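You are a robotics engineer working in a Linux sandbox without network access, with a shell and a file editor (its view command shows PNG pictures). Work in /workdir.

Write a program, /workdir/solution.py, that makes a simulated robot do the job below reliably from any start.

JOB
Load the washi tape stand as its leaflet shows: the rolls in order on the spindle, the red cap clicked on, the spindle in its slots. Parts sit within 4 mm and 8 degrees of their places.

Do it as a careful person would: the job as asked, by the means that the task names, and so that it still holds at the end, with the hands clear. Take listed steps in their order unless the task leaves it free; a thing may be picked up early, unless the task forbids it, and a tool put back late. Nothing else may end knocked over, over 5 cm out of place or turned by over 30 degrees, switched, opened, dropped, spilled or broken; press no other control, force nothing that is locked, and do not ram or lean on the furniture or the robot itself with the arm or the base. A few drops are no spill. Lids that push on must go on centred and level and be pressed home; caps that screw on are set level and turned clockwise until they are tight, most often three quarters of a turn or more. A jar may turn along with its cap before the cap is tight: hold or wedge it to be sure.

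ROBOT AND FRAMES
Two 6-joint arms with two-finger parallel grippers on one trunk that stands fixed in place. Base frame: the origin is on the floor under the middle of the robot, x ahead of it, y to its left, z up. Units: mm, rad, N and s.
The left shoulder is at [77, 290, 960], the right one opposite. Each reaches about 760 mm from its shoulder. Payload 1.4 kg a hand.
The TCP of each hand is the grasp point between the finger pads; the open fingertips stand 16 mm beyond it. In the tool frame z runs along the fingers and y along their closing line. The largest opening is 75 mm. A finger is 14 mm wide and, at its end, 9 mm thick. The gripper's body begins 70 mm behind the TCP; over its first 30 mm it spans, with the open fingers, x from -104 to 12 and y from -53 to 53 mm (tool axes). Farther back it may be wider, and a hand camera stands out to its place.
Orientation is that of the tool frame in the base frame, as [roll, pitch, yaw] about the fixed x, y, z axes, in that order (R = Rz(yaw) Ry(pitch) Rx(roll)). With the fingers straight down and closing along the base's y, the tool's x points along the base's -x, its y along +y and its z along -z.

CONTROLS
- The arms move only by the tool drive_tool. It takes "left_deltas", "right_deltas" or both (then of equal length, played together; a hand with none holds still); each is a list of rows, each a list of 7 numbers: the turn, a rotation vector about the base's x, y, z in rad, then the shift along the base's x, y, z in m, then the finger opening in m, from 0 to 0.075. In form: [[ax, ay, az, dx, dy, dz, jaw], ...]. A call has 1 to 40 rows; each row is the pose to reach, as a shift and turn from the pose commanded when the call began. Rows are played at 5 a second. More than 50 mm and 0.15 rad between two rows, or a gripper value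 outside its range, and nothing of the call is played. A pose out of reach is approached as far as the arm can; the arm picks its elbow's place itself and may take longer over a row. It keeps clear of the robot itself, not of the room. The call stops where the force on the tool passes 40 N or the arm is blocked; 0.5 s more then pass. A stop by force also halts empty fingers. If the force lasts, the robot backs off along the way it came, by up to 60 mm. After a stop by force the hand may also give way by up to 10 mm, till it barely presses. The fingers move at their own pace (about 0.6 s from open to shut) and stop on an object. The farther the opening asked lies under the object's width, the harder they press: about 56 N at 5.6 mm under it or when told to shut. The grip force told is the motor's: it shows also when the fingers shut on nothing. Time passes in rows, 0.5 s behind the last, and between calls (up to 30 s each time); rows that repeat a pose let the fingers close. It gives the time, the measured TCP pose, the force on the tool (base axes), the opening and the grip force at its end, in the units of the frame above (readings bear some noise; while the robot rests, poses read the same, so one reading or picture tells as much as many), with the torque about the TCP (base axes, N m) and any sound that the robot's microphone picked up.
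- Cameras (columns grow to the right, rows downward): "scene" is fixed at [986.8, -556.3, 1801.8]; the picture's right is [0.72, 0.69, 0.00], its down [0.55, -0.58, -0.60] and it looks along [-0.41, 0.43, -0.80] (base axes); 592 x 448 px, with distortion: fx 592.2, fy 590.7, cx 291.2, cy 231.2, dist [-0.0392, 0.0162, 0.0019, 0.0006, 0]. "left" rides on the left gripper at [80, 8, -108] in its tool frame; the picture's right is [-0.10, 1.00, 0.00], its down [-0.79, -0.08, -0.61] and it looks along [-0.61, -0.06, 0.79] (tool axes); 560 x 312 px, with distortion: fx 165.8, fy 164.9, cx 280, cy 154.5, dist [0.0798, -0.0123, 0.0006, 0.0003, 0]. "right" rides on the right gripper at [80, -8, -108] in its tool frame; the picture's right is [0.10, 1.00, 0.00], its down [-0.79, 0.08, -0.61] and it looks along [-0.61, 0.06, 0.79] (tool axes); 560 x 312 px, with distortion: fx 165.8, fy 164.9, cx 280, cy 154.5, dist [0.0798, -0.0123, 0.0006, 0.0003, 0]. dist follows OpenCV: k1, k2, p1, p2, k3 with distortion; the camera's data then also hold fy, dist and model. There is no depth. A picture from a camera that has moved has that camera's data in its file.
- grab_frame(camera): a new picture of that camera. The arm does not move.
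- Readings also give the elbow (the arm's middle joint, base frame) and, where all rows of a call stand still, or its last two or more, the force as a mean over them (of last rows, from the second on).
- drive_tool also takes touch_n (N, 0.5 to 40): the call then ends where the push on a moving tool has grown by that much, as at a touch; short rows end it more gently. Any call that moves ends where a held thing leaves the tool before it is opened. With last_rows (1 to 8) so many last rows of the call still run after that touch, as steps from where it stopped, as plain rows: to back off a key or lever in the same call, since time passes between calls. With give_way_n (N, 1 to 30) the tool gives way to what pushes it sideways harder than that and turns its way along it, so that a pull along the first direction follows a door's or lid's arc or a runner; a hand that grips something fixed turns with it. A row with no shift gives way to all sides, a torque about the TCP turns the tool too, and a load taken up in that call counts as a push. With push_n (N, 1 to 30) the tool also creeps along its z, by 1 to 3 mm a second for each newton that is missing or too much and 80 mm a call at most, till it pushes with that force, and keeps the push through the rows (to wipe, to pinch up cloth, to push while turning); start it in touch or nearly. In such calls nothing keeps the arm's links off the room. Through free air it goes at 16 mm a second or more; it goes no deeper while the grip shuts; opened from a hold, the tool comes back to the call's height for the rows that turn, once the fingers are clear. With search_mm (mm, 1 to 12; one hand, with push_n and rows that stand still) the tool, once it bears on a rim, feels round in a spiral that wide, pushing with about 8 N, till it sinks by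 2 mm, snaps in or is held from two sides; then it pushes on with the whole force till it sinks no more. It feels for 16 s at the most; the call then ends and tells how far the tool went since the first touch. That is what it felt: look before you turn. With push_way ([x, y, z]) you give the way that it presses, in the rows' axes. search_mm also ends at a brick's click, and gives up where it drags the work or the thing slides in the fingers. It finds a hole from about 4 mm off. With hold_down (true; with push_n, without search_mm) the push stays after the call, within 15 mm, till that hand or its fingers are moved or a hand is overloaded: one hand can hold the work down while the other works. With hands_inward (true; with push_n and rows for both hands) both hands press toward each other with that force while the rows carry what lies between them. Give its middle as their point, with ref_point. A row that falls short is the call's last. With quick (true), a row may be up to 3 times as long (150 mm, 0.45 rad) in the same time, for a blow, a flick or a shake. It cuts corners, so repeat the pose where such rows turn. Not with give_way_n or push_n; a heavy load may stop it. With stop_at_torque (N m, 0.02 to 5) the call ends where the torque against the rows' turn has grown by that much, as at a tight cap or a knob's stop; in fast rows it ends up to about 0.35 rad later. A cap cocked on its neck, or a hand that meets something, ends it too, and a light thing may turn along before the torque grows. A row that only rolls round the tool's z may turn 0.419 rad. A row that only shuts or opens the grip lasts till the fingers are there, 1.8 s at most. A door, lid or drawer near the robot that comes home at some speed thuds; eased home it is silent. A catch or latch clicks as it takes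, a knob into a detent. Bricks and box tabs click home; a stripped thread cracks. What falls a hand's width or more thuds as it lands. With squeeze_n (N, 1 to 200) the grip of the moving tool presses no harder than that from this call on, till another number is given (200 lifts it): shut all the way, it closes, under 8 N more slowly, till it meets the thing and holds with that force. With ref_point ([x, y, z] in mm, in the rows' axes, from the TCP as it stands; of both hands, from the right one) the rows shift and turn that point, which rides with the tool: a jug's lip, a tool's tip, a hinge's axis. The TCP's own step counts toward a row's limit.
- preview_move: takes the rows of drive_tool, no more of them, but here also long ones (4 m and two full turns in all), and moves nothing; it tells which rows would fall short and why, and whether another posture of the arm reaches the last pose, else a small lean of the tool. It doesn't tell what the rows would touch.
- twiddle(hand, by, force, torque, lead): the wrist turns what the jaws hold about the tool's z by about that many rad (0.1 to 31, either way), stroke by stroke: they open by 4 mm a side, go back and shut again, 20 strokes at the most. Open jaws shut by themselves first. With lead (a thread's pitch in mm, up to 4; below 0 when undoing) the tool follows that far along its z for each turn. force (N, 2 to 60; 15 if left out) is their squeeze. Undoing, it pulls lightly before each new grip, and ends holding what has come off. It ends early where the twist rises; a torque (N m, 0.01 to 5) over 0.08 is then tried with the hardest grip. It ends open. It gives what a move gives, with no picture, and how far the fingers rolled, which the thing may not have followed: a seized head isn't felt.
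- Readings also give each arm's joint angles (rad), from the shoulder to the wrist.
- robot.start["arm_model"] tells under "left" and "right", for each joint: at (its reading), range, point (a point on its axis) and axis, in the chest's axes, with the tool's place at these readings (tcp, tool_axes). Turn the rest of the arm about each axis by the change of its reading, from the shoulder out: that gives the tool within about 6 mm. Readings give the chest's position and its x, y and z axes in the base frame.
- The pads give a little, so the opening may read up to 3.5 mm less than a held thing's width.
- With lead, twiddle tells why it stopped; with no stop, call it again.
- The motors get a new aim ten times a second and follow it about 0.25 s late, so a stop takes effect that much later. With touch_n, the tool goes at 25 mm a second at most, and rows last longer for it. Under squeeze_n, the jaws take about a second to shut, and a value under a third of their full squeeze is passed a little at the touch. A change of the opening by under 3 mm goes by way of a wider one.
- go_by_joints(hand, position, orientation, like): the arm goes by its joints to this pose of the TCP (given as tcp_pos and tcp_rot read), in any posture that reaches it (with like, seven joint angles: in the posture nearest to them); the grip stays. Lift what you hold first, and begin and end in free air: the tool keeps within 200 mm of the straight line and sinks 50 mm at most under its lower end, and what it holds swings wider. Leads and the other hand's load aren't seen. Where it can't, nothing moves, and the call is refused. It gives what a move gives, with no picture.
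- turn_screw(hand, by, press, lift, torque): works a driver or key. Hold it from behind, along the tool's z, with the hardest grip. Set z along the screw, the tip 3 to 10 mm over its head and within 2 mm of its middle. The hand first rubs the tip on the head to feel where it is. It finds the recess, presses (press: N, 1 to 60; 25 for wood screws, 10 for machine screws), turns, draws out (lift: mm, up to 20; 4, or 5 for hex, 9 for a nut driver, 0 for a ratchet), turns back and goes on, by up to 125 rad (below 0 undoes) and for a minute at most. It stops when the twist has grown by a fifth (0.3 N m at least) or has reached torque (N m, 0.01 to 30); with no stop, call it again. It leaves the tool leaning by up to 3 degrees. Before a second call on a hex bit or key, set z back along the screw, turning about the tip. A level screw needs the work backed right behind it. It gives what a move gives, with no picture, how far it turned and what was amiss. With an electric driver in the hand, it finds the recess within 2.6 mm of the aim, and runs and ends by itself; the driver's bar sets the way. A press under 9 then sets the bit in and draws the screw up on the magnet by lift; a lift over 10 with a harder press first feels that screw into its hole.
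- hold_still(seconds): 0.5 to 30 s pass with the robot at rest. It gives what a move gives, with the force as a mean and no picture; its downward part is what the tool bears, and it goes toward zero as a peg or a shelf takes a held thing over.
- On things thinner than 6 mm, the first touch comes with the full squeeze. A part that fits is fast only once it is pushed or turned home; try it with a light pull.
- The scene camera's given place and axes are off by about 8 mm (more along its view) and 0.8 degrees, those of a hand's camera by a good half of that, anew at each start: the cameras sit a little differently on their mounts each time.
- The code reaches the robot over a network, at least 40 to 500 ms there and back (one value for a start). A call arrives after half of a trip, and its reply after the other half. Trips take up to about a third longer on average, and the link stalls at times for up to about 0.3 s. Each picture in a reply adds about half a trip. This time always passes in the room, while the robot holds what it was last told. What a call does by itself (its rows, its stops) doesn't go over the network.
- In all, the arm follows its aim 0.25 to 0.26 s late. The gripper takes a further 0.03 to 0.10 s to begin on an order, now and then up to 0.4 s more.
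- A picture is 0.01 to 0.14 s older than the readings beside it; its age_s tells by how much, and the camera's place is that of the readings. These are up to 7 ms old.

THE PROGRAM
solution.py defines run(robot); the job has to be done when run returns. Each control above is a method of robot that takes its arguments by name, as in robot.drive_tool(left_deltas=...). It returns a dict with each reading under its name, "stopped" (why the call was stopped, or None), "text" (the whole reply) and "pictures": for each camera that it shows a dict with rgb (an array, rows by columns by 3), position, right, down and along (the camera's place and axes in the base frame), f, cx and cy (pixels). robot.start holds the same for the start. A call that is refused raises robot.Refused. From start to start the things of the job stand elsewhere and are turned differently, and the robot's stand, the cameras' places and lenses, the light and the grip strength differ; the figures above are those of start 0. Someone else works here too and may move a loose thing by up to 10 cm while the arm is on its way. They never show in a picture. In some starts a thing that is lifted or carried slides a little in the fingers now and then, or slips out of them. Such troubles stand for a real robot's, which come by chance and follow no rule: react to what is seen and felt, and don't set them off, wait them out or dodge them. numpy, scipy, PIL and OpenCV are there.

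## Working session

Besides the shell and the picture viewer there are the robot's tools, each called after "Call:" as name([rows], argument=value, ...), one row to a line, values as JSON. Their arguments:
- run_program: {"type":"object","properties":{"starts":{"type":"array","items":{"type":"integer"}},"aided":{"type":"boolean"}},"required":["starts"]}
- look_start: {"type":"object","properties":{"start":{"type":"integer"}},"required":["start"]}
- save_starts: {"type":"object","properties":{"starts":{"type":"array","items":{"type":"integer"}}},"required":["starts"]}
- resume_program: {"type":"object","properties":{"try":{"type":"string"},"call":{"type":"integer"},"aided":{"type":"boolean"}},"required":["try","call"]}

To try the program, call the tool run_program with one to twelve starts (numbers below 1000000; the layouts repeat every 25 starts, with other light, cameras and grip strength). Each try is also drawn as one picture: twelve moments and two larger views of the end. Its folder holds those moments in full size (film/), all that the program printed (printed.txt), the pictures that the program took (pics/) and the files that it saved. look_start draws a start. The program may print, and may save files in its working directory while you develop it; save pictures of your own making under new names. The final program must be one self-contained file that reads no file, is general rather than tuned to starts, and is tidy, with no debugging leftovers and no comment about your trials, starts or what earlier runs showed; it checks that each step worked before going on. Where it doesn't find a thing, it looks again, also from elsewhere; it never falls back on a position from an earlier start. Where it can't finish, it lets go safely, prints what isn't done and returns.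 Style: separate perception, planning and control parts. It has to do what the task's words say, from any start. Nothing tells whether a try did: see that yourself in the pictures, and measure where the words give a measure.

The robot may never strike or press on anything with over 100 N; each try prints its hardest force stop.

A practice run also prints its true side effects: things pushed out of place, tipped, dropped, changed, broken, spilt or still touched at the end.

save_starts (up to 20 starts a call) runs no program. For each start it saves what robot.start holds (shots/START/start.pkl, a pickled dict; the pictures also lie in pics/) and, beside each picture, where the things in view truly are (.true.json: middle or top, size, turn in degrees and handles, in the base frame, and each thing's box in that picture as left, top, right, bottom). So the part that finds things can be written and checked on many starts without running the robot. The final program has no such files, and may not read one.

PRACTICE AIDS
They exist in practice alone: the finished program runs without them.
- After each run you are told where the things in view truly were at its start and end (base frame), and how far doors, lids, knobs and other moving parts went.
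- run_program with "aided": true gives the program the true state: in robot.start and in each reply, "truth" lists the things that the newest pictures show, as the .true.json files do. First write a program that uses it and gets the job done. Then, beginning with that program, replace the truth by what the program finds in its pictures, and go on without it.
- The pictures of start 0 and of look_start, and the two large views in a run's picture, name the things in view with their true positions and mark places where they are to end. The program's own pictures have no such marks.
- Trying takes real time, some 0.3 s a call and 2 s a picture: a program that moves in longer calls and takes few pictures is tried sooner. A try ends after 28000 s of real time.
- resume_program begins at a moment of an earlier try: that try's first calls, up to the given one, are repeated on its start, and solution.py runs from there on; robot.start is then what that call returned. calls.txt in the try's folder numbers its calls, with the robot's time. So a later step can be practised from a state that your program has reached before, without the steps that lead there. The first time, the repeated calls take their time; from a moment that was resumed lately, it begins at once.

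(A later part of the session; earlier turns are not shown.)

```bash
cd /workdir; cat src/30_tracker.py
```

```text
# ======================================================================================
# Perception: where everything is
# ======================================================================================

def spread(shift, tilt, spin=None):
    """A twist's covariance from the standard deviations of its shift and of its turn (degrees)."""
    turning = np.array([tilt, tilt, tilt if spin is None else spin]) * DEG
    return np.diag(np.r_[np.broadcast_to(shift, 3), turning] ** 2)


def spread_on_table(pose, shift, yaw):
    """The covariance of a thing that rests on the table at about this pose."""
    to_own_axes = adjoint(rigid(rotation=pose[:3, :3].T))
    return to_own_axes @ spread((shift, shift, 0.3), 0.3, yaw) @ to_own_axes.T


def settled(name, pose, rest):
    """The pose in this way of resting on the table that lies nearest to a measured one."""
    heading = (pose[:3, :3] @ rest[:3, :3].T)[:2, 0]
    result = on_table(0, 0, np.arctan2(heading[1], heading[0])) @ rest
    gap = carry(pose, SHAPES[name].middle) - carry(result, SHAPES[name].middle)
    return shifted(result, gap * (1, 1, 0))


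class Tracker:
    """A Kalman filter over a tree of frames: the tools, the cameras and the parts.

    The state of a tool is the error of its arm's joint readings. That of any other
    frame is its pose in the frame that it rides on."""

    JOINT_ERROR = np.array([0.02, 0.03, 0.03, 0.04, 0.04, 0.04])
    JOINT_DRIFT = np.array([0.003, 0.004, 0.004, 0.006, 0.006, 0.006])

    def __init__(self, start, chains):
        self.chains = chains
        frames = [*HANDS, *(hand + " camera" for hand in HANDS), "scene camera", *SHAPES]
        self.slots = {name: slice(6 * i, 6 * i + 6) for i, name in enumerate(frames)}
        self.covariance = np.zeros((6 * len(frames), 6 * len(frames)))
        self.parent = {name: None for name in SHAPES}
        self.local = {name: np.eye(4) for name in SHAPES}
        self.lost = set(SHAPES)
        self.joints, self.errors, self.openings, self.given_mounts = {}, {}, {}, {}
        for hand in HANDS:
            tool = pose_from_reading(start, hand)
            self.joints[hand] = chains[hand].read(start)
            self.errors[hand] = np.zeros(6)
            self.openings[hand] = start[hand + "_gripper_width"]
            self.loosen(hand, np.diag(self.JOINT_ERROR ** 2))
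            self.given_mounts[hand] = inverse(tool) @ Picture(start["pictures"][hand]).given_pose
            self.put(hand + " camera", hand, self.given_mounts[hand], spread((4, 4, 8), 0.5))
        self.put("scene camera", None, Picture(start["pictures"]["scene"]).given_pose,
                 spread((12, 12, 20), 1.2))

    def snapshot(self):
        return copy.deepcopy((self.covariance, self.parent, self.local, self.lost, self.errors))

    def restore(self, snapshot):
        self.covariance, self.parent, self.local, self.lost, self.errors = copy.deepcopy(snapshot)

    # ---- the tree of frames

    def put(self, name, parent, local, covariance):
        """Start a frame anew."""
        slot = self.slots[name]
        self.parent[name], self.local[name] = parent, local
        self.lost.discard(name)
        self.covariance[slot, :] = self.covariance[:, slot] = 0
        self.covariance[slot, slot] = covariance

    def loosen(self, name, covariance):
        self.covariance[self.slots[name], self.slots[name]] += covariance

    def detach(self, name, covariance):
        """Leave a part where it is now, riding on nothing."""
        self.put(name, None, self.pose(name), covariance)

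    def unsettle_rolls(self, name):
        """Allow for the play that the rolls have on a spindle which is lifted or lies."""
        play = 3 if self.parent["cap"] == name or self.is_upright(name) else 15
        for roll in set(self.group(name)[1:]).intersection(LEAFLET_ORDER):
            self.put(roll, name, rigid((seat_height(roll) + END_PLAY / 2) * UP),
                     spread((1.5, 1.5, play), 2))

    def lose(self, name):
        """Note that a part is gone from its place, with whatever rides on it."""
        self.detach(name, spread(0, 0))
        self.lost.add(name)

    def parts(self):
        """The parts whose places are known."""
        return [name for name in SHAPES if self.lost.isdisjoint(self.lineage(name))]

    def lineage(self, name):
        """A part and the frames that it rides on, directly or not."""
        return [] if name is None else [name] + self.lineage(self.parent.get(name))

    def group(self, name):
        """A part and the parts that ride on it."""
        return [name] + [part for part in STACK if self.parent[part] == name]

    def holder(self, name):
        """The hand that a part rides on, if any."""
        return next((frame for frame in self.lineage(name) if frame in HANDS), None)

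    def load(self, hand):
        """The part that a hand holds, if any."""
        return next((name for name in SHAPES if self.parent[name] == hand), None)

    def is_upright(self, name):
        return angle_between(self.pose(name)[:3, 2], UP) < 12 * DEG

    def true_joints(self, hand):
        return self.joints[hand] + self.errors[hand]

    def _locate(self, name):
        """A frame's pose in the base frame, and how its twist follows from the state."""
        slope = np.zeros((6, len(self.covariance)))
        if name is None:
            return np.eye(4), slope
        if name in HANDS:
            pose, jacobian = self.chains[name].tool_and_jacobian(self.true_joints(name))
            slope[:, self.slots[name]] = adjoint(rigid(rotation=pose[:3, :3].T)) @ jacobian
            return pose, slope
        pose, slope = self._locate(self.parent[name])
        slope = adjoint(inverse(self.local[name])) @ slope
        slope[:, self.slots[name]] += np.eye(6)
        return pose @ self.local[name], slope

    def _relate(self, name, frame):
        (pose, slope), (origin, origin_slope) = self._locate(name), self._locate(frame)
        relative = inverse(origin) @ pose
        return relative, slope - adjoint(inverse(relative)) @ origin_slope

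    def pose(self, name, frame=None):
        return self._relate(name, frame)[0]

    def doubt(self, name, frame=None):
        """The covariance of a frame's pose as seen from another."""
        slope = self._relate(name, frame)[1]
        return slope @ self.covariance @ slope.T

    # ---- readings

    def take_readings(self, reply):
        for hand in HANDS:
            joints = self.chains[hand].read(reply)
            way = np.abs(joints - self.joints[hand]).max()
            self.loosen(hand, np.diag(self.JOINT_DRIFT ** 2) * min(1.5, way / 0.5))
            self.joints[hand], self.openings[hand] = joints, reply[hand + "_gripper_width"]

    def measure(self, name, frame, pose, information, gradient=np.zeros(6)):
        """Take in a measurement of one frame's pose in another."""
        total = np.zeros(len(self.covariance))
        for _ in range(3):
            expected, slope = self._relate(name, frame)
            miss = twist_between(expected, pose) + slope @ total
            across = self.covariance @ slope.T
            gain = across @ np.linalg.inv(np.eye(6) + information @ slope @ across)
            step = gain @ (gradient + information @ miss) - total
            total += step
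            for hand in HANDS:
                self.errors[hand] = self.errors[hand] + step[self.slots[hand]]
            for other in self.local:
                self.local[other] = nudge(self.local[other], step[self.slots[other]])
        self.covariance -= gain @ information @ across.T
        self.covariance = (self.covariance + self.covariance.T) / 2

    # ---- pictures

    def robot_solids(self, camera):
        """The arms as (shape, frame) pairs, without the housing of the camera that looks."""
        solids = []
        for hand in HANDS:
            points = self.chains[hand].layout(self.true_joints(hand))[1]
            solids += [(finger_shape(side, self.openings[hand]), hand) for side in (-1, 1)]
            solids += [(solid_shape(finger_bulk(side, self.openings[hand])[-1]), hand)
                       for side in (-1, 1)]
            solids += [(solid_shape(PALM), hand), (solid_shape(WRIST), hand)]
            if camera != hand + " camera":
                solids += [(solid_shape(CAMERA_ROD), hand),
                           (solid_shape(CAMERA_HOUSING), hand + " camera")]
                solids += [(solid_shape(limb(points[i], points[i + 1], LINK_RADIUS)), None)
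                           for i in range(4)]
        return solids

    def calibrate_mount(self, hand, picture):
        """Find how a hand's camera truly sits, from the fingers in its picture."""
        camera = hand + " camera"
        fingers = [finger_shape(side, self.openings[hand]) for side in (-1, 1)]
        shape = Shape(fingers[0].pieces + fingers[1].pieces)
        shape.lines = fingers[0].lines + fingers[1].lines
        pose, doubt = self.pose(hand, camera), self.doubt(hand, camera)
        matches = [Match(picture, shape, Black(), shifted(pose, depth * UP), doubt, [])
                   for depth in range(-28, 29, 4)]
        for match in matches:
            match.slide_by_edges()
        match = max((match.refine() for match in matches), key=lambda match: match.quality)
        self.measure(hand, camera, match.pose, match.information, match.gradient)
        return match


class View:
    """One picture, tied to the tracker's frames."""

    def __init__(self, tracker, source, data):
        self.tracker, self.source, self.camera = tracker, source, source + " camera"
        self.picture = Picture(data)
        self.robot = tracker.robot_solids(self.camera)
        self.matches, self.seen = {}, set()

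    def solids(self, leave_out=()):
        to_camera = inverse(self.tracker.pose(self.camera))
        parts = [(SHAPES[name], name) for name in self.tracker.parts() if name not in leave_out]
        frames = {frame for _, frame in self.robot + parts}
        poses = {frame: to_camera @ self.tracker.pose(frame) for frame in frames}
        return [(shape, poses[frame]) for shape, frame in self.robot + parts]

    def match(self, name):
        pose, doubt = self.tracker.pose(name, self.camera), self.tracker.doubt(name, self.camera)
        fitted = name == "cap" and self.tracker.parent[name] == "spindle"
        colour = CAP_AGAINST_ROLLS if fitted else COLOURS[name]
        return Match(self.picture, SHAPES[name], colour, pose, doubt, self.solids([name]))

    def follow(self, names):
        """Update the parts that show where they are expected, the clearest first."""
        self.seen.difference_update(names)
        self.matches.update({name: self.match(name).fit() for name in names})
        changed = False
        for name in sorted(names, key=lambda n: -self.matches[n].quality * self.matches[n].in_view):
            match = self.matches[name]
            if changed and not (match.good() and self._agrees(name, match)):
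                match = self.matches[name] = self.match(name).fit()
            if match.good() and self._agrees(name, match):
                self.tracker.measure(name, self.camera, match.pose, match.information,
                                     match.gradient)
                self.seen.add(name)
                changed = True

    def _agrees(self, name, match):
        miss = twist_between(self.tracker.pose(name, self.camera), match.pose)
        miss += np.linalg.solve(match.information + np.linalg.inv(spread(10, 5)), match.gradient)
        doubt = self.tracker.doubt(name, self.camera)
        return miss @ np.linalg.solve(np.eye(6) + match.information @ doubt,
                                      match.information @ miss) < 30

    def missed(self, names):
        """Those of these parts that should show clearly but don't."""
        return [name for name in names if name not in self.seen and name in self.matches
                and self.matches[name].conspicuous()]

    def vote(self, names):
        """1 if any of these parts shows in its place, else -1 if one of them should, else 0."""
        return 1 if self.seen.intersection(names) else -bool(self.missed(names))

    def evidence(self, names):
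        """How strongly the picture speaks for these parts being where they are put, or against it."""
        matches = [(self.matches[name], name in self.seen) for name in names]
        return sum(max(-0.2 * match.in_view, seen * match.quality * min(1, 0.4 + match.in_view) - 0.5)
                   for match, seen in matches)

    def follow_all(self):
        """Follow every part; allow for a part that slid in the fingers and an arm that strayed."""
        tracker, hand = self.tracker, self.source
        load = tracker.load(hand)
        if load:
            tracker.loosen(load, spread(1, 1))
        self.follow(tracker.parts())
        if load and not self.seen.intersection(tracker.group(load)):
            self._retry(load, spread(8, 12), tracker.group(load))
        still = [name for name in tracker.parts() if tracker.holder(name) is None]
        if hand in HANDS and len(self.missed(still)) > len(self.seen.intersection(still)):
            self._retry(hand, np.diag(tracker.JOINT_ERROR ** 2) / 2, still, at_least=2)

    def _retry(self, frame, slack, names, at_least=1):
        """Follow some parts again with more doubt about a frame; keep that if it helps."""
        before, seen, matches = self.tracker.snapshot(), set(self.seen), dict(self.matches)
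        self.tracker.loosen(frame, slack)
        self.follow(names)
        if len(self.seen) < len(seen) + at_least:
            self.tracker.restore(before)
            self.seen, self.matches = seen, matches

    def patches(self, name):
        """Rays to the patches of a part's colour that have about its size if on the table."""
        shape, camera = SHAPES[name], self.tracker.pose(self.camera)
        mask = (COLOURS[name].likeness(self.picture, WHOLE) > 0.45).astype(np.uint8)
        mask = cv2.morphologyEx(mask, cv2.MORPH_CLOSE, np.ones((3, 3), np.uint8))
        _, _, sizes, middles = cv2.connectedComponentsWithStats(mask)
        for area, middle in zip(sizes[1:, cv2.CC_STAT_AREA], middles[1:].round().astype(int)):
            sight = self.picture.rays[middle[1], middle[0]]
            ray = camera[:3, :3] @ sight
            if ray[2] > -0.15 or area < 12:
                continue
            reach = (TABLE_Z + min(shape.middle[2], 35) - camera[2, 3]) / ray[2]
            place = camera[:3, 3] + reach * ray
            share = area / (np.pi * (shape.radius * self.picture.focal[0] / (reach * sight[2])) ** 2)
            if reach > 0 and 0.04 < share < 2.5 and 150 < place[0] < 900 and abs(place[1]) < 600:
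                yield ray

    def sightings(self, name, rests):
        """Where a part with its riders may lie in one of these ways: qualities, poses and ways."""
        camera, members = self.tracker.pose(self.camera), self.tracker.group(name)
        seats = {name: np.eye(4), **{rider: rigid(seat_height(rider) * UP) for rider in members[1:]}}
        lead = "teal" if "teal" in members else name
        shape, local, solids = SHAPES[lead], seats[lead], self.solids(members)
        riders = [(SHAPES[member], inverse(local) @ seats[member]) for member in members if member != lead]

        def match_at(pose):
            seen = inverse(camera) @ pose
            doubt = spread_on_table(pose, 0.2 * shape.radius, 10) + spread(5, 4)
            return Match(self.picture, shape, COLOURS[lead], seen, doubt,
                         solids + [(rider, seen @ place) for rider, place in riders])

        for ray, (rest, headings) in itertools.product(self.patches(lead), rests):
            for heading in headings:
                pose = on_table(0, 0, heading * DEG) @ rest @ local
                middle = carry(pose, shape.middle) - camera[:3, 3]
                pose = shifted(pose, ray * middle[2] / ray[2] - middle)
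                match = match_at(pose)
                if riders and match.pixels >= 12:
                    sight = camera[:3, :3] @ match.sight
                    match = match_at(shifted(pose, (ray / ray[2] - sight / sight[2]) * middle[2]))
                if match.in_view > 0.3 / len(members) and match.slide() > 0.2 and match.refine().good():
                    yield match.quality, camera @ match.pose @ inverse(local), rest


class Ground:
    """A map of the table that tells where things other than the kit stand, and how high they may be."""

    CELL, TALLEST = 10.0, 280.0
    ORIGIN = np.array([260.0, -700.0])
    SIZE = (80, 140)

    def __init__(self):
        cells = np.moveaxis(np.indices(self.SIZE), 0, -1) * self.CELL + self.ORIGIN
        self.points = np.dstack([cells, np.full(self.SIZE, TABLE_Z)])
        self.bare = np.zeros(self.SIZE, int)
        self.taken = np.zeros(self.SIZE, int)
        self.heights = np.zeros(self.SIZE)

    def add(self, view):
        """Mark the cells where a view shows bare table, and those where it shows something else."""
        picture, tracker = view.picture, view.tracker
        seen = carry(inverse(tracker.pose(view.camera)), self.points)
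        pixels = picture.project(seen)
        known = np.isfinite(picture.cover(view.solids(), (slice(0, picture.height),
                                                          slice(0, picture.width))))
        known = cv2.dilate(known.astype(np.uint8), np.ones((7, 7), np.uint8))
        clear = picture.contains(pixels, 2) & (seen[..., 2] > 0) & (sample(known, pixels) == 0)
        places = np.array([tracker.pose(name)[:3, 3] for name in tracker.parts()]).reshape(-1, 3)
        nearest = np.linalg.norm(self.points[:, :, None] - places, axis=-1).min(axis=-1, initial=1e3)
        if (clear & (nearest < 70)).sum() < 30:
            return
        light = cv2.GaussianBlur(np.log(picture.rgb.mean(axis=2) + 5), (0, 0), 0.8)
        rough = cv2.morphologyEx(light, cv2.MORPH_GRADIENT, np.ones((3, 3), np.uint8))
        light -= np.percentile(sample(light, pixels)[clear & (nearest < 70)], 70)
        other = (light > 0.22) | (light < -0.8) | (rough > 0.15)
        other = cv2.morphologyEx(other.astype(np.uint8), cv2.MORPH_CLOSE, np.ones((9, 9), np.uint8))
        other = sample(other, pixels) > 0
        self.bare += clear & ~other
        self.taken += clear & other
        unseen = (self.bare == 0) & (self.points[..., 0] > 450) & (nearest > 90)
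        blocked = ((self.taken >= np.maximum(self.bare, 1)) | unseen).astype(np.uint8)
        for operation in (cv2.MORPH_OPEN, cv2.MORPH_CLOSE):
            blocked = cv2.morphologyEx(blocked, operation, np.ones((3, 3), np.uint8))
        inside = self.CELL * cv2.distanceTransform(blocked, cv2.DIST_L2, 5)
        heights = blocked * np.minimum(15 + 2.2 * inside, self.TALLEST)
        self.heights = cv2.dilate(heights.astype(np.float32), np.ones((3, 3), np.uint8))

    def intrusion(self, points):
        """How deep each point may lie in a foreign thing."""
        cells = ((points[..., :2] - self.ORIGIN) / self.CELL).round().astype(int)
        mapped = np.all((cells >= 0) & (cells < self.SIZE), axis=-1)
        cells = np.clip(cells, 0, np.array(self.SIZE) - 1)
        heights = self.heights[cells[..., 0], cells[..., 1]] * mapped
        return np.maximum(0, TABLE_Z + heights - points[..., 2]) * (heights > 0)


class Guess:
    """A pose that a part may have in a frame. The less likely, the greater its handicap."""

    def __init__(self, parent, pose, doubt, handicap=0.0, view=None):
        self.parent, self.pose, self.doubt, self.handicap, self.view = parent, pose, doubt, handicap, view
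        self.evidence = self.quality = 0.0


class Senses:
    """Takes pictures and keeps the tracker and the map up to date."""

    def __init__(self, robot, chains):
        self.robot, self.tracker, self.ground = robot, Tracker(robot.start, chains), Ground()
        self.displaced = set()
        pictures = robot.start["pictures"]
        for hand in HANDS:
            self.tracker.calibrate_mount(hand, Picture(pictures[hand]))
        self.survey([View(self.tracker, source, pictures[source]) for source in ("scene", *HANDS)])

    def views(self, *sources):
        return [View(self.tracker, source, self.robot.grab_frame(camera=source)["pictures"][source])
                for source in sources]

    def look(self, *sources):
        """The parts that new pictures show in their places. Those seen elsewhere are displaced."""
        views = self.views(*sources)
        seen, gone = self._follow(views)
        self.displaced = set()
        for name in gone:
            before = self.tracker.pose(name)
            if self._find(name, views):
                seen.add(name)
                after = self.tracker.pose(name)
                if (name == "stand" or np.linalg.norm((after - before)[:3, 3]) > 8
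                        or angle_between(after[:3, 2], before[:3, 2]) > 20 * DEG):
                    self.displaced.add(name)
        return seen

    def survey(self, views=None):
        """Look with all cameras, search for whatever is gone from its place, and map the table."""
        tracker, views = self.tracker, views or self.views("scene", *HANDS)
        seen, gone = self._follow(views)
        for name in gone:
            tracker.lose(name)
        for name in filter(None, map(tracker.load, HANDS)):
            if name == "cap" or sum(view.evidence(tracker.group(name)) for view in views) < 0.15:
                self._choose(name, views, self._guesses_in_hand(name))
        for name in SHAPES:
            if name in tracker.lost and name == "spindle":
                self._find_spindle(views)
            elif name in tracker.lost:
                self._find(name, views)
        for view in views:
            self.ground.add(view)

    def _follow(self, views):
        """The parts that the views show in their places, and the loose ones that seem gone."""
        tracker = self.tracker
        for view in views:
            view.follow_all()
        gone = [name for name in tracker.parts() if tracker.parent[name] is None
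                and sum(view.vote(tracker.group(name)) for view in views) < 0]
        seen = set().union(*(view.seen for view in views))
        return seen.difference(*map(tracker.group, gone)), gone

    def _try(self, name, views, guess):
        """Put a part where it is guessed to be, and note what the views say to that."""
        tracker, group = self.tracker, self.tracker.group(name)
        tracker.put(name, guess.parent, guess.pose, guess.doubt)
        tracker.unsettle_rolls(name)
        for view in sorted(views, key=lambda view: view is not guess.view):
            view.follow(group)
        guess.evidence = sum(view.evidence(group) for view in views) - guess.handicap
        guess.quality = max(view.evidence(group) for view in views)

    def _choose(self, name, views, *batches):
        """Put a part at the guess that the views bear out best; tells whether they bear out any.
        A sure guess spares the later batches, but the cap looks much the same any way up."""
        before, tried = self.tracker.snapshot(), []
        for batch in batches:
            for guess in list(batch):
                self._try(name, views, guess)
                self.tracker.restore(before)
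                if guess.quality > 0.15 and guess.evidence > -0.1:
                    tried.append(guess)
            if name != "cap" and any(guess.quality > 0.3 for guess in tried):
                break
        if tried:
            self._try(name, views, max(tried, key=lambda guess: guess.evidence))
        return bool(tried)

    def _guesses_on_table(self, name, views, rests, usual):
        """From the best sightings: the part flat on the table, or else propped up by something.
        A sighting deep inside a foreign thing is a drawing on a leaflet."""
        sightings = [(quality, pose, rest, view) for view in views
                     for quality, pose, rest in view.sightings(name, rests)
                     if self.ground.intrusion(carry(pose, SHAPES[name].middle)) < 80]
        for _, pose, rest, view in sorted(sightings, key=lambda s: -s[0])[:2 if usual else 14]:
            flat = settled(name, pose, rest)
            yield Guess(None, flat, spread_on_table(flat, 20, 10), 0 if usual else 0.05, view)
            if not usual:
                yield Guess(None, pose, spread(12, 10), 0.25, view)

    def _guesses_on_spindle(self, name):
        """The next part in the order may have fallen onto the spindle, to its seat or not."""
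        if "spindle" in self.tracker.parts() and (*STACK, None)[len(self.tracker.group("spindle")) - 1] == name:
            for height in np.arange(seat_height(name), PEG_TOP + 6, 12):
                yield Guess("spindle", rigid(height * UP), spread(4, 8), 0.1)

    def _guesses_in_hand(self, name):
        """A held part may have slid along its axis or swung between the pads."""
        hand = self.tracker.parent[name]
        held = self.tracker.pose(name, hand)
        slides = carry(inverse(held), PAD)[2] - np.arange(8, 2 * SHAPES[name].middle[2], 16)
        angles = range(-175, 176, 25) if name == "cap" else range(-75, 76, 25)
        for slide, angle in itertools.product(slides, angles):
            swung = rigid(PAD, turn(angle * DEG * Y)) @ rigid(-PAD)
            yield Guess(hand, swung @ held @ rigid(slide * UP), spread(6, 10), abs(angle) / 1000)

    def _find(self, name, views):
        """Search the views for a part that no hand holds. Tells whether it was found."""
        tracker = self.tracker
        unusual = itertools.chain(self._guesses_on_table(name, views, RESTS[name], False),
                                  self._guesses_on_spindle(name))
        usual = [self._guesses_on_table(name, [view], RESTS[name][:1], True) for view in views]
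        found = self._choose(name, views, *usual, unusual)
        if found and tracker.parent[name] and (
                name == "cap" or tracker.pose(name, "spindle")[2, 3] > seat_height(name) + 5):
            tracker.detach(name, spread(3, 3))
        return found

    def _find_spindle(self, views):
        """Search for the spindle with ever fewer parts on it: they may have come off as it fell."""
        tracker, intact = self.tracker, self.tracker.snapshot()
        while not self._find("spindle", views):
            if len(tracker.group("spindle")) == 1:
                tracker.restore(intact)
                return
            tracker.lose(tracker.group("spindle")[-1])
        for name in tracker.group("spindle")[:0:-1]:
            before, place = tracker.snapshot(), tracker.pose(name)[:3, 3]
            if (any(name in view.seen for view in views) or not self._find(name, views)
                    or np.linalg.norm(tracker.pose(name)[:3, 3] - place) < 30):
                tracker.restore(before)
                return
```

```bash
cd /workdir; cat src/40_planning.py
```

```text
# ======================================================================================
# Planning
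# ======================================================================================

DOWN = np.diag([-1.0, 1.0, -1.0])
LET_GO = 13.0
STEEPEST_FALL = 55.0
BULKS = {**SHAPES, "stand": solid_shape(SHAPES["stand"].corners)}
SPINS = rigid(rotation=turns(UP, np.arange(0, 360, 10) * DEG))


class Grip:
    """A way to hold a round part: the tool's pose on it, and how wide it is between the pads."""

    def __init__(self, tool, width, cost=0.0, opening=None):
        self.tool, self.width, self.cost = tool, width, cost
        self.opening = min(FULL_OPENING, width + 24) if opening is None else opening
        self.tilt = np.arctan2(-tool[2, 0], -tool[2, 2]) / DEG
        self.spin_costs = np.zeros(len(SPINS))


def grip_at(tilt, height, width, cost=0.0):
    """The pads at this height; the fingers lean off the axis with the camera toward the foot."""
    rotation = turn(-tilt * DEG * Y) @ DOWN
    return Grip(rigid(height * UP - rotation @ PAD, rotation), width, cost)


def low_grip(tilt, floor, width):
    """The grip whose fingertips end at this height on the part."""
    sine, cosine = np.sin(tilt * DEG), np.cos(tilt * DEG)
    height = floor + (FINGERTIP[2] - PAD[2]) * cosine + 7 * abs(sine) - PAD[0] * sine
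    return grip_at(tilt, height, width, ((tilt - 15) / 30) ** 2)


def hook(tilt, roll, height):
    """Shut fingertips that dip this far into a roll's core and bear on its near rim."""
    rotation = turn(-tilt * DEG * Y) @ DOWN @ turn(roll * DEG * UP)
    tip = (-CORE_RADIUS / 4, 0, height)
    return Grip(rigid(tip - rotation @ FINGERTIP, rotation), 0, (roll / 90) ** 2 / 2, opening=0)


def grips_for(members, upright=True):
    """The grips worth trying on a part; members are the part and those that ride on it."""
    name, barrel = members[0], 2 * JOURNAL_RADIUS
    if "cap" in members[1:]:
        bands = [("teal", 0.5, 0.3), ("teal", 0.72, 0.0), ("blue", 0.45, 1.0)]
        return [grip_at(tilt, seat_height(roll) + share * ROLL_HEIGHT[roll], 2 * ROLL_RADIUS[roll], cost)
                for roll, share, cost in bands
                for tilt in (-90, -60, -52, -46, -40, -35, 20, 35, 50, 56, 62, 90)]
    if name == "spindle":
        bands = [(BARREL_TOP + 8, 2 * PEG_RADIUS, 2.0), (84, barrel, 0.0), (66, barrel, 0.5)]
        return [grip_at(tilt, height, width, cost) for height, width, cost in bands
                for tilt in ((-40, 10, 30, 50) if upright else (-60, -45, 60, 70, 78))]
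    if name == "cap":
        floor, width = CAP_FLANGE + 4, barrel
        across = [grip_at(tilt, CAP_FLANGE + 9, barrel) for tilt in (72, 80, 90, 100, 115, 140)]
        across += [grip_at(tilt, CAP_FLANGE / 2, 2 * FLANGE_RADIUS, 0.5)
                   for tilt in (-165, -140, -125, -100, -70, -60, 80, 92, 115, 140, 150, 165)]
    else:
        floor, width = max(3.0, ROLL_HEIGHT[name] - 17), 2 * ROLL_RADIUS[name]
        across = [grip_at(tilt, ROLL_HEIGHT[name] / 2, width) for tilt in (-55, 62, 75, 90, 102)]
    grips = [low_grip(tilt, floor, width) for tilt in (5, 12, 20, 28, 35, 41, 46, 50, 53)]
    return grips if upright else grips[::2] + across


def slants_for(name, tilt):
    """The slants at which a part that is gripped with this tilt can be set down, with their costs.
    From a slight slant it falls upright when let go. Failing that, it is laid down."""
    slants = {0.0: 0.0}
    if name != "spindle" and not -15 < tilt < 55:
        slants.update({tilt - lean: abs(tilt - lean) / 25 for lean in ((50, 42) if tilt > 0 else (-12, -24))
                       if abs(tilt - lean) < STEEPEST_FALL})
    if name == "spindle" or abs(tilt) > 55:
        for rest, _ in RESTS[name][1:]:
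            slant = angle_between(rest[:3, 2], UP) / DEG
            slants[np.copysign(slant, tilt)] = slant / 12 + 20 * (name == "spindle")
    return slants


def slanted(name, grip):
    """A grip as the table sees it, for each slant at which the part can be set down. A part that
    is laid down should point its top at the robot, from where it can be stood up."""
    shape, grips = SHAPES[name], []
    corners = np.vstack([shape.corners, carry(grip.tool, finger_sections(1, 0)[0])])
    for slant, cost in slants_for(name, grip.tilt).items():
        rotation = turn(slant * DEG * grip.tool[:3, 1])
        middle, lowest = rotation @ shape.middle, (corners @ rotation[2]).min()
        grips.append(Grip(rigid((*-middle[:2], -lowest), rotation) @ grip.tool, grip.width, cost))
        if abs(slant) > STEEPEST_FALL:
            grips[-1].spin_costs = 5 * np.maximum(0, 0.4 + SPINS[:, 0, :3] @ rotation[:, 2])
    return grips


def landings(name):
    """The poses on the spindle where a part may be let go. The first roll may slide the last bit."""
    drops = {"cap": [0], LEAFLET_ORDER[0]: [2, 10, 18]}.get(name, [2])
    return rigid((seat_height(name) + np.array(drops))[:, None] * UP)


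def lead_in(name):
    """How far a part is lowered onto its seat."""
    return PEG_TOP + 15 - seat_height(name)


def unwieldiness(name, grip):
    """What it costs to fit a part with this grip: a slanted hand gives way as it presses."""
    if name != "cap":
        return 0.0
    return np.inf if abs(grip.tilt) > 44 else (max(0.0, grip.tilt - 20) / 10) ** 2


def shortfall(gap, least, ample):
    """A cost that is zero for an ample gap, grows as it narrows, and is infinite below the least."""
    return np.where(gap < least, np.inf, 3 * np.clip((ample - gap) / (ample - least), 0, 1) ** 2)


def least(costs):
    """The index of the smallest cost."""
    return np.unravel_index(costs.argmin(), costs.shape)


class Move:
    """What a hand is to do next with a part: "pick" it, "drag" it, "set down" or "deliver" it.

    tool is where the hand goes for that, part is the part's pose there, and pull is how far it
    is dragged. cost covers all the moves up to the delivery."""

    def __init__(self, action=None, cost=np.inf, hand=None, grip=None, tool=None, part=None, pull=None):
        self.action, self.cost, self.hand = action, cost, hand
        self.grip, self.tool, self.part, self.pull = grip, tool, part, pull

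    def __lt__(self, other):
        return self.cost < other.cost


class Planner:
    """Chooses postures and ways that the arms can reach without touching what they shouldn't."""

    GOOD_ENOUGH, DETOUR, LAST_RESORT = 4.0, 2.0, 6.0
    EASY_ELBOW_BEND, HOLDING_CARE, FITTING_CARE = 1.1, 10.0, 55.0
    DRAGS = np.arange(9.0, 55, 9)

    def __init__(self, tracker, ground):
        self.tracker, self.ground, self.chains = tracker, ground, tracker.chains
        self.failures = {hand: [] for hand in HANDS}
        self.first_places = [tracker.pose(name)[:3, 3] for name in tracker.parts()]
        self.finger_skins = {side: np.vstack([Convex(c).skin(8) for c in finger_bulk(side, 0)[:2]])
                             for side in (-1, 1)}
        self.carriage_skins = {side: Convex(finger_bulk(side, 0)[2]).skin(11) for side in (-1, 1)}
        self.body_skins = {}
        for hand in HANDS:
            housing = carry(tracker.given_mounts[hand], CAMERA_HOUSING)
            self.body_skins[hand] = np.vstack([Convex(PALM).skin(10), Convex(WRIST).skin(20),
                                               Convex(CAMERA_ROD).skin(14), Convex(housing).skin(12)])
        self.part_skins = {name: np.vstack([solid.skin(10) for solid, _ in shape.pieces])
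                           for name, shape in SHAPES.items()}

    # ---- clearances

    def obstacles(self, leave_out=(), shapes=SHAPES):
        """The parts that no hand holds, as (shape, pose) pairs."""
        return [(shapes[name], self.tracker.pose(name)) for name in self.tracker.parts()
                if name not in leave_out and self.tracker.holder(name) is None]

    @staticmethod
    def gaps(points, obstacles):
        """For each set of points in a stack, its least distance from the obstacles, up to 60."""
        gaps = np.full(points.shape[:-1], 60.0)
        for shape, pose in obstacles:
            near = np.sum((points - carry(pose, shape.middle)) ** 2, axis=-1) < (shape.radius + 30) ** 2
            if near.any():
                gaps[near] = np.minimum(gaps[near], shape.distance(carry(inverse(pose), points[near])))
        return gaps.min(axis=-1)

    def skeleton(self, hand, joints):
        """Points along the middle of the arm, from the elbow to the fingertips and the camera."""
        tool, points, _ = self.chains[hand].layout(joints)
        ends = carry(tool, [(-44, 0, -167), (-44, 0, -70), (0, 0, 0), (80, 0, -108)])
        links = [points[..., i, :] * share + points[..., i + 1, :] * (1 - share)
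                 for i in (1, 2) for share in (0, 0.25, 0.5, 0.75)]
        return np.concatenate([np.stack(links, axis=-2), ends], axis=-2)

    def clearances(self, hand, joints, openings, finger_obstacles, body_obstacles):
        """For a stack of postures: the gap round the fingers at all these openings, that round
        the rest of the hand, and how deep the arm may be in foreign things."""
        tools = self.chains[hand].tool(joints)
        fingers, carriages = (np.vstack([skins[side] + side * opening / 2 * Y
                                         for side in (-1, 1) for opening in set(openings)])
                              for skins in (self.finger_skins, self.carriage_skins))
        fingers = carry(tools, fingers)
        body = carry(tools, np.vstack([self.body_skins[hand], carriages]))
        finger_gap = np.minimum(self.gaps(fingers, finger_obstacles),
                                fingers[..., 2].min(axis=-1) - TABLE_Z + 4)
        body_gap = np.minimum(self.gaps(body, body_obstacles), body[..., 2].min(axis=-1) - TABLE_Z)
        skeleton = self.skeleton(hand, joints)
        hull = np.concatenate([fingers[:, ::5], body[:, ::3], skeleton[:, :9] - LINK_RADIUS * UP], axis=1)
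        return finger_gap, body_gap, self.ground.intrusion(hull).max(axis=-1)

    def room_from_robot(self, hand, joints):
        """How far the hand stays outside the zones that the robot guards round its trunk, its
        own shoulder and the other arm when that is parked."""
        skeleton = self.skeleton(hand, joints - self.tracker.errors[hand])
        camera, shoulder = skeleton[:, -1], self.chains[hand].points[1]
        trunk = np.maximum(skeleton[:, 8:, 0] - 195, skeleton[:, 8:, 2] - shoulder[2] + 40).min(axis=1)
        own = np.maximum(np.linalg.norm((camera - self.chains[hand].base)[:, :2], axis=1) - 115,
                         camera[:, 2] - shoulder[2] - 70)
        other = other_hand(hand)
        parked = self.skeleton(other, self.chains[other].solve(self.parking(other))[0])
        apart = np.linalg.norm(skeleton[:, :, None] - parked, axis=-1).min(axis=(1, 2)) - 150
        return np.minimum.reduce([trunk, own, apart / 3])

    # ---- postures

    def reach(self, hand, tools, care, seed=None):
        """The postures for a stack of tool poses, and a cost for how awkward they are. The more
        care the work takes, the more a stretched elbow counts."""
        chain = self.chains[hand]
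        joints, reached = chain.solve(tools, seed, margin=0.02)
        read = joints - self.tracker.errors[hand]
        room = np.minimum(read - chain.low, chain.high - read)
        cost = (shortfall(room, 0.06, np.array([0.3, 0.3, 0.45, 0.25, 0.3, 0.25])).sum(axis=-1) / 2
                + 0.25 * ((joints[..., 4] - np.pi / 2) ** 2 + joints[..., 5] ** 2)
                + care * np.maximum(0, self.EASY_ELBOW_BEND - read[..., 2]) ** 2)
        return joints, np.where(reached, cost, np.inf)

    def rate(self, hand, tools, rises, openings, finger_obstacles, body_obstacles, care=0.0):
        """What it costs to bring the tool down onto each of these poses from so far above."""
        costs, stand = np.full(len(tools), np.inf), self.obstacles(("spindle", *STACK), BULKS)
        lowest = carry(tools, np.vstack([PALM, [(80, 0, -108)]]))[..., 2].min(axis=-1)
        wrists = carry(tools, (-44, 0, -167)) - self.chains[hand].points[1]
        index = np.flatnonzero((lowest > TABLE_Z) & (np.linalg.norm(wrists, axis=-1) < 640))
        if len(index):
            joints, cost = self.reach(hand, tools[index], care)
            above = shifted(tools[index], rises[index, None] * UP)
            cost = (cost + self.reach(hand, above, care, joints)[1]) / 2
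            index, joints, cost = (a[np.isfinite(cost)] for a in (index, joints, cost))
        if len(index):
            fingers, body, intrusion = self.clearances(hand, joints, openings,
                                                       finger_obstacles, body_obstacles)
            hemmed_in = self.gaps(carry(tools[index], self.body_skins[hand][::3]), stand) < 4
            costs[index] = (cost + shortfall(fingers, 0.5, 8) + shortfall(body, 4, 18) + 2 * hemmed_in
                            + shortfall(self.room_from_robot(hand, joints), 0, 25)
                            + 1.5 * (intrusion > 0) + intrusion / 8)
        for failed in self.failures[hand]:
            near = np.linalg.norm(carry(tools, PALM[[0, -1]]) - carry(failed, PALM[[0, -1]]), axis=-1)
            costs += 2.5 * np.clip(1.5 - near.max(axis=-1) / 50, 0, 1)
        return costs

    def members_at(self, name, pose):
        """A part and its riders as (shape, pose) pairs, with the part at this pose."""
        return [(SHAPES[member], pose @ self.tracker.pose(member, name))
                for member in self.tracker.group(name)]

    def gone_before(self, name):
        """The loose parts that will have left the table when it is this part's turn."""
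        earlier = STACK[:STACK.index(name)] if name in STACK else ()
        return [part for part in earlier if self.tracker.parent[part] is None]

    def headroom(self, name, pose, tools):
        """How far the tool must rise from these poses for its fingertips to clear a part."""
        top = max(carry(at, shape.corners)[:, 2].max() for shape, at in self.members_at(name, pose))
        return np.maximum(25, top + 28 - tools[..., 2, 3])

    def holds(self, name, poses, grips, wanted=True, rise=0.0, openings=None, care=HOLDING_CARE):
        """By hand, grip and pose of a part: the least cost of holding it so, and the tool's pose.
        wanted tells by hand and grip which ones to work out."""
        costs = np.full((len(HANDS), len(grips), len(poses)), np.inf)
        tools = np.zeros(costs.shape + (4, 4))
        members = self.tracker.group(name)
        others = self.obstacles(members + self.gone_before(name))
        openings = openings or [max(grip.opening for grip in grips)]
        between_rolls = len(members) > 1 and "cap" not in members
        if between_rolls:
            openings = [2 * JOURNAL_RADIUS, max(openings)]
        for h, row in enumerate(np.broadcast_to(wanted, costs.shape[:2])):
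            chosen = np.flatnonzero(row)
            for p, pose in enumerate(poses if len(chosen) else ()):
                options = np.concatenate([pose @ SPINS @ grips[g].tool for g in chosen])
                rises = np.maximum(rise, self.headroom(name, pose, options))
                own = self.members_at(name, pose)
                rated = self.rate(HANDS[h], options, rises, openings, others + own[1:] * between_rolls,
                                  others + own, care).reshape(len(chosen), -1)
                rated += [grips[g].spin_costs for g in chosen]
                costs[h, chosen, p] = rated.min(axis=1)
                tools[h, chosen, p] = options[rated.argmin(axis=1) + len(SPINS) * np.arange(len(chosen))]
        return costs, tools

    # ---- moves

    def releases(self, name, goals, grips, wanted, rise=0.0, care=HOLDING_CARE):
        """Like holds, for poses where the part is let go."""
        widths = [grip.width for grip in grips]
        return self.holds(name, goals, grips, wanted, rise, [min(widths), max(widths) + LET_GO], care)

    def set_downs(self, name, spots, grips, wanted):
        """Like releases, for the best slant of the part with each grip."""
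        options = [(g, option) for g, grip in enumerate(grips) for option in slanted(name, grip)]
        owners, options = np.array([g for g, _ in options]), [option for _, option in options]
        costs, tools = self.releases(name, spots, options, np.array(wanted)[:, owners])
        costs += np.array([[option.cost] for option in options])
        best = np.stack([np.where(owners[:, None] == g, costs, np.inf).argmin(axis=1)
                         for g in range(len(grips))], axis=1)
        return (np.where(owners[best] == np.arange(len(grips))[:, None],
                         np.take_along_axis(costs, best, axis=1), np.inf),
                np.take_along_axis(tools, best[..., None, None], axis=1))

    def deliveries(self, name, goals, grips, wanted, rise):
        costs, tools = self.releases(name, goals, grips, wanted, rise, self.FITTING_CARE)
        return costs + np.array([[unwieldiness(name, grip)] for grip in grips]), tools

    def room_at(self, name, places):
        """The gap that a part would have round it at these places on the table. The map is
        coarse: a place that it marks as taken counts as cramped."""
        rim = ring(SHAPES[name].corners[:, 0].max(), 8, 12)
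        points = np.asarray(places)[..., None, :] + rim
        gaps = self.gaps(points, self.obstacles(self.tracker.group(name)))
        return np.minimum(gaps, np.where(self.ground.intrusion(points).max(axis=-1) > 0, 3, np.inf))

    def spots(self, name):
        """Roomy places among those where the kit stood, where a part can be set down."""
        pairs = itertools.combinations_with_replacement(self.first_places, 2)
        places = np.array([(*(a + b)[:2] / 2, TABLE_Z) for a, b in pairs])
        merit = np.minimum(self.room_at(name, places), 45) - np.abs(places[:, 0] - 430) / 10
        spots = []
        for place in places[np.argsort(-merit)]:
            if self.room_at(name, place) > 15 and all(np.linalg.norm(place - s) > 50 for s in spots):
                spots.append(place)
        return [rigid(place) for place in spots[:6]]

    def loading_cost(self, name, pose):
        """What it would cost to fit this part, and at last the cap, on a spindle at this pose."""
        return max(self.deliveries(part, pose @ landings(part), grips_for([part]), True,
                                   lead_in(part))[0].min() for part in {name, "cap"})

    def stopovers(self, name, goals, rise):
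        """Places where a part can change hands or grips, and the cost of going on from each."""
        spots, grips = self.spots(name), grips_for(self.tracker.group(name))
        onward = self.deliveries(name, goals, grips, True, rise)[0].min(axis=2, keepdims=True)
        picks = self.holds(name, spots, grips, np.isfinite(onward[..., 0]))[0]
        costs = picks + onward + np.array([[grip.cost] for grip in grips])
        return spots, costs.min(axis=(0, 1)) + self.DETOUR

    def next_move(self, name, goals, rise=0.0):
        """The next move toward one of a part's goal poses, which it is lowered onto by rise."""
        if self.tracker.holder(name):
            return self._carry_on(name, goals, rise)
        upright = self.tracker.is_upright(name)
        grips = grips_for(self.tracker.group(name), upright)
        move = self._pick(name, grips, goals, rise)
        if move.cost > self.LAST_RESORT and name in LEAFLET_ORDER and upright:
            move = min(move, self._drag(name))
        if not np.isfinite(move.cost):
            for width in {grip.width for grip in grips}:
                narrow = [Grip(grip.tool, width, grip.cost, width + 11)
                          for grip in grips if grip.width == width]
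                move = min(move, self._pick(name, narrow, goals, rise))
        return move

    def _pick(self, name, grips, goals, rise):
        poses = [self.tracker.pose(name)]
        if name in LEAFLET_ORDER and not self.tracker.is_upright(name):
            poses.append(poses[0] @ upside_down(name))
        costs, tools = self.holds(name, poses, grips)
        picks, ways_up = costs.min(axis=2) + [grip.cost for grip in grips], costs.argmin(axis=2)
        usable = np.isfinite(picks)
        onward = self.deliveries(name, goals, grips, usable, rise)[0].min(axis=2)
        if usable.any() and (picks + onward).min() > picks.min() + self.GOOD_ENOUGH:
            spots, later = self.stopovers(name, goals, rise)
            costs = self.set_downs(name, spots, grips, usable)[0] + later
            onward = np.minimum(onward, costs.min(axis=2, initial=np.inf))
        h, g = least(picks + onward)
        return Move("pick", picks[h, g] + onward[h, g], HANDS[h], grips[g], tools[h, g, ways_up[h, g]],
                    poses[0])

    def _drag(self, name):
        """Hook a roll that lies too far off and pull it toward an arm."""
        pose, best = self.tracker.pose(name), Move()
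        hooks = [hook(tilt, roll, ROLL_HEIGHT[name] - 4)
                 for tilt in (36, 44, 50, 56, 60) for roll in (-90, -68, -45, 0, 45, 68, 90)]
        costs, tools = self.holds(name, [pose], hooks)
        others = self.obstacles([name])
        for h, g in np.argwhere(np.isfinite(costs[..., 0])):
            tool, hand = tools[h, g, 0], HANDS[h]
            inward = unit((self.chains[hand].base - pose[:3, 3]) * (1, 1, 0))
            for angle in (0, -20, 20, -40, 40):
                way = turn(angle * DEG * UP) @ inward
                pulls = self.DRAGS[:, None] * way
                along = (self.rate(hand, shifted(tool, pulls), np.full(len(pulls), 25), [0], others, others) / 4
                         + shortfall(self.room_at(name, pose[:3, 3] + pulls), 2, 20))
                along = np.maximum.accumulate(along) + shortfall(self.DRAGS, 25, 70)
                cost = (self.LAST_RESORT + costs[h, g, 0] / 4 + along.min() + hooks[g].cost
                        + 2 * angle_between(-way, tool[:3, 2] * (1, 1, 0)))
                best = min(best, Move("drag", cost, hand, hooks[g], tool, pose, pulls[along.argmin()]))
        return best

    def _carry_on(self, name, goals, rise):
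        hand = self.tracker.holder(name)
        grip = Grip(self.tracker.pose(hand, name), self.tracker.openings[hand])
        costs, tools = self.deliveries(name, goals, [grip], [[h == hand] for h in HANDS], rise)
        index = least(costs)
        move = Move("deliver", costs[index], hand, grip, tools[index], goals[index[2]])
        if move.cost > self.GOOD_ENOUGH:
            move = min(move, self.set_down(name, *self.stopovers(name, goals, rise)))
        return move

    def set_down(self, name, spots, later=0.0):
        """The best of these spots for a held part, given what it costs to go on from each."""
        hand = self.tracker.holder(name)
        grip = Grip(self.tracker.pose(hand, name), self.tracker.openings[hand])
        if not spots:
            return Move()
        costs, tools = self.set_downs(name, spots, [grip], [[h == hand] for h in HANDS])
        index = least(costs + later)
        return Move("set down", (costs + later)[index], hand, grip, tools[index],
                    tools[index] @ inverse(grip.tool))

    def parking(self, hand):
        """A tool pose high up near the arm's shoulder, with the camera toward the work."""
        base = self.chains[hand].base
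        inward = -np.sign(base[1]) * 35 * DEG
        return rigid((base[0] + 180, 1.05 * base[1], TABLE_Z + 285),
                     turn(inward * UP) @ turn(-8 * DEG * Y) @ DOWN)

    def clear_height(self, hand):
        """The height at which the tool, with its load, is above the parts round it."""
        tracker, tool = self.tracker, self.tracker.pose(hand)
        hanging = [tool[2, 3] - carry(tracker.pose(name), SHAPES[name].corners)[:, 2].min()
                   for name in tracker.parts() if tracker.holder(name) == hand]
        tops = [carry(pose, shape.corners)[:, 2].max() for shape, pose in self.obstacles()
                if np.linalg.norm((pose - tool)[:2, 3]) < shape.radius + 45]
        return max(tops + [TABLE_Z + 40]) + max(hanging + [FINGERTIP[2]]) + 20

    def lookouts(self):
        """Hands and tool poses from which their cameras see the table from several sides."""
        for hand in HANDS:
            yield hand, self.parking(hand)
        for (ahead, aside), hand in itertools.product(((400, 0), (430, 300), (490, 130)), HANDS):
            base = self.chains[hand].base
            place = np.array([ahead, np.sign(base[1]) * aside, TABLE_Z + 200])
            tool = rigid(place, turn(np.arctan2(*(place - base)[1::-1]) * UP) @ turn(-20 * DEG * Y) @ DOWN)
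            if self.rate(hand, tool[None], np.zeros(1), [FULL_OPENING], [], [])[0] < 1.5:
                yield hand, tool

    # ---- ways

    def way(self, hand, goal, opening):
        """Postures that lead from where the arm is to a tool pose, over what stands between."""
        chain, start = self.chains[hand], self.tracker.true_joints(hand)
        end = chain.solve(goal, margin=0.02)[0]
        if np.linalg.norm(carry(chain.tool(end), PALM) - carry(goal, PALM), axis=1).max() > 20:
            return None
        obstacles, options = self.obstacles(shapes=BULKS), []
        load = [carry(self.tracker.pose(name, hand), self.part_skins[name])
                for name in self.tracker.parts() if self.tracker.holder(name) == hand]
        ends = chain.tool(np.array([start, end]))
        for height in (0, 70, 110, 150, 190, 240, 300):
            rises = np.maximum(0, TABLE_Z + height - ends[:, 2, 3])
            over = chain.solve(shifted(ends, rises[:, None] * UP), np.array([start, end]), 0.08)[0]
            corners = [start] + [q for q, rise in zip(over, rises) if rise > 0] + [end]
            path = np.vstack([np.linspace(a, b, 2 + int(np.abs(a - b).max() / 0.04))
                              for a, b in zip(corners, corners[1:])])
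            fingers, body, intrusion = self.clearances(hand, path, [opening], obstacles, obstacles)
            gaps = np.minimum(fingers, body)
            if load:
                points = carry(chain.tool(path), np.vstack(load))
                gaps = np.minimum.reduce([gaps, self.gaps(points, obstacles),
                                          points[..., 2].min(axis=-1) - TABLE_Z])
                intrusion = np.maximum(intrusion, self.ground.intrusion(points - 15 * UP).max(axis=-1))
            tools = chain.tool(path)[:, :3, 3]
            wanted = np.minimum.reduce([np.full(len(path), 22.0)] + [
                gaps[i] + 0.4 * np.linalg.norm(tools - tools[i], axis=1) - 2 for i in (0, -1)])
            room = self.room_from_robot(hand, path)
            fault = (np.maximum(0, wanted - gaps).max()
                     + np.maximum(0, min(10, room[0], room[-1]) - room).max() / 2
                     + np.maximum(0, intrusion - max(intrusion[0], intrusion[-1])).max() / 5)
            options.append((fault + height / 200, np.array(corners)))
            if fault == 0:
                break
        return min(options, key=lambda option: option[0])[1]


def aligned(tool, part, goal):
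    """The tool's pose after the least move that lays a held part's axis onto the goal's."""
    rotation = swing(part[:3, 2], goal[:3, 2])
    return rigid(goal[:3, 3] + rotation @ (tool[:3, 3] - part[:3, 3]), rotation @ tool[:3, :3])
```

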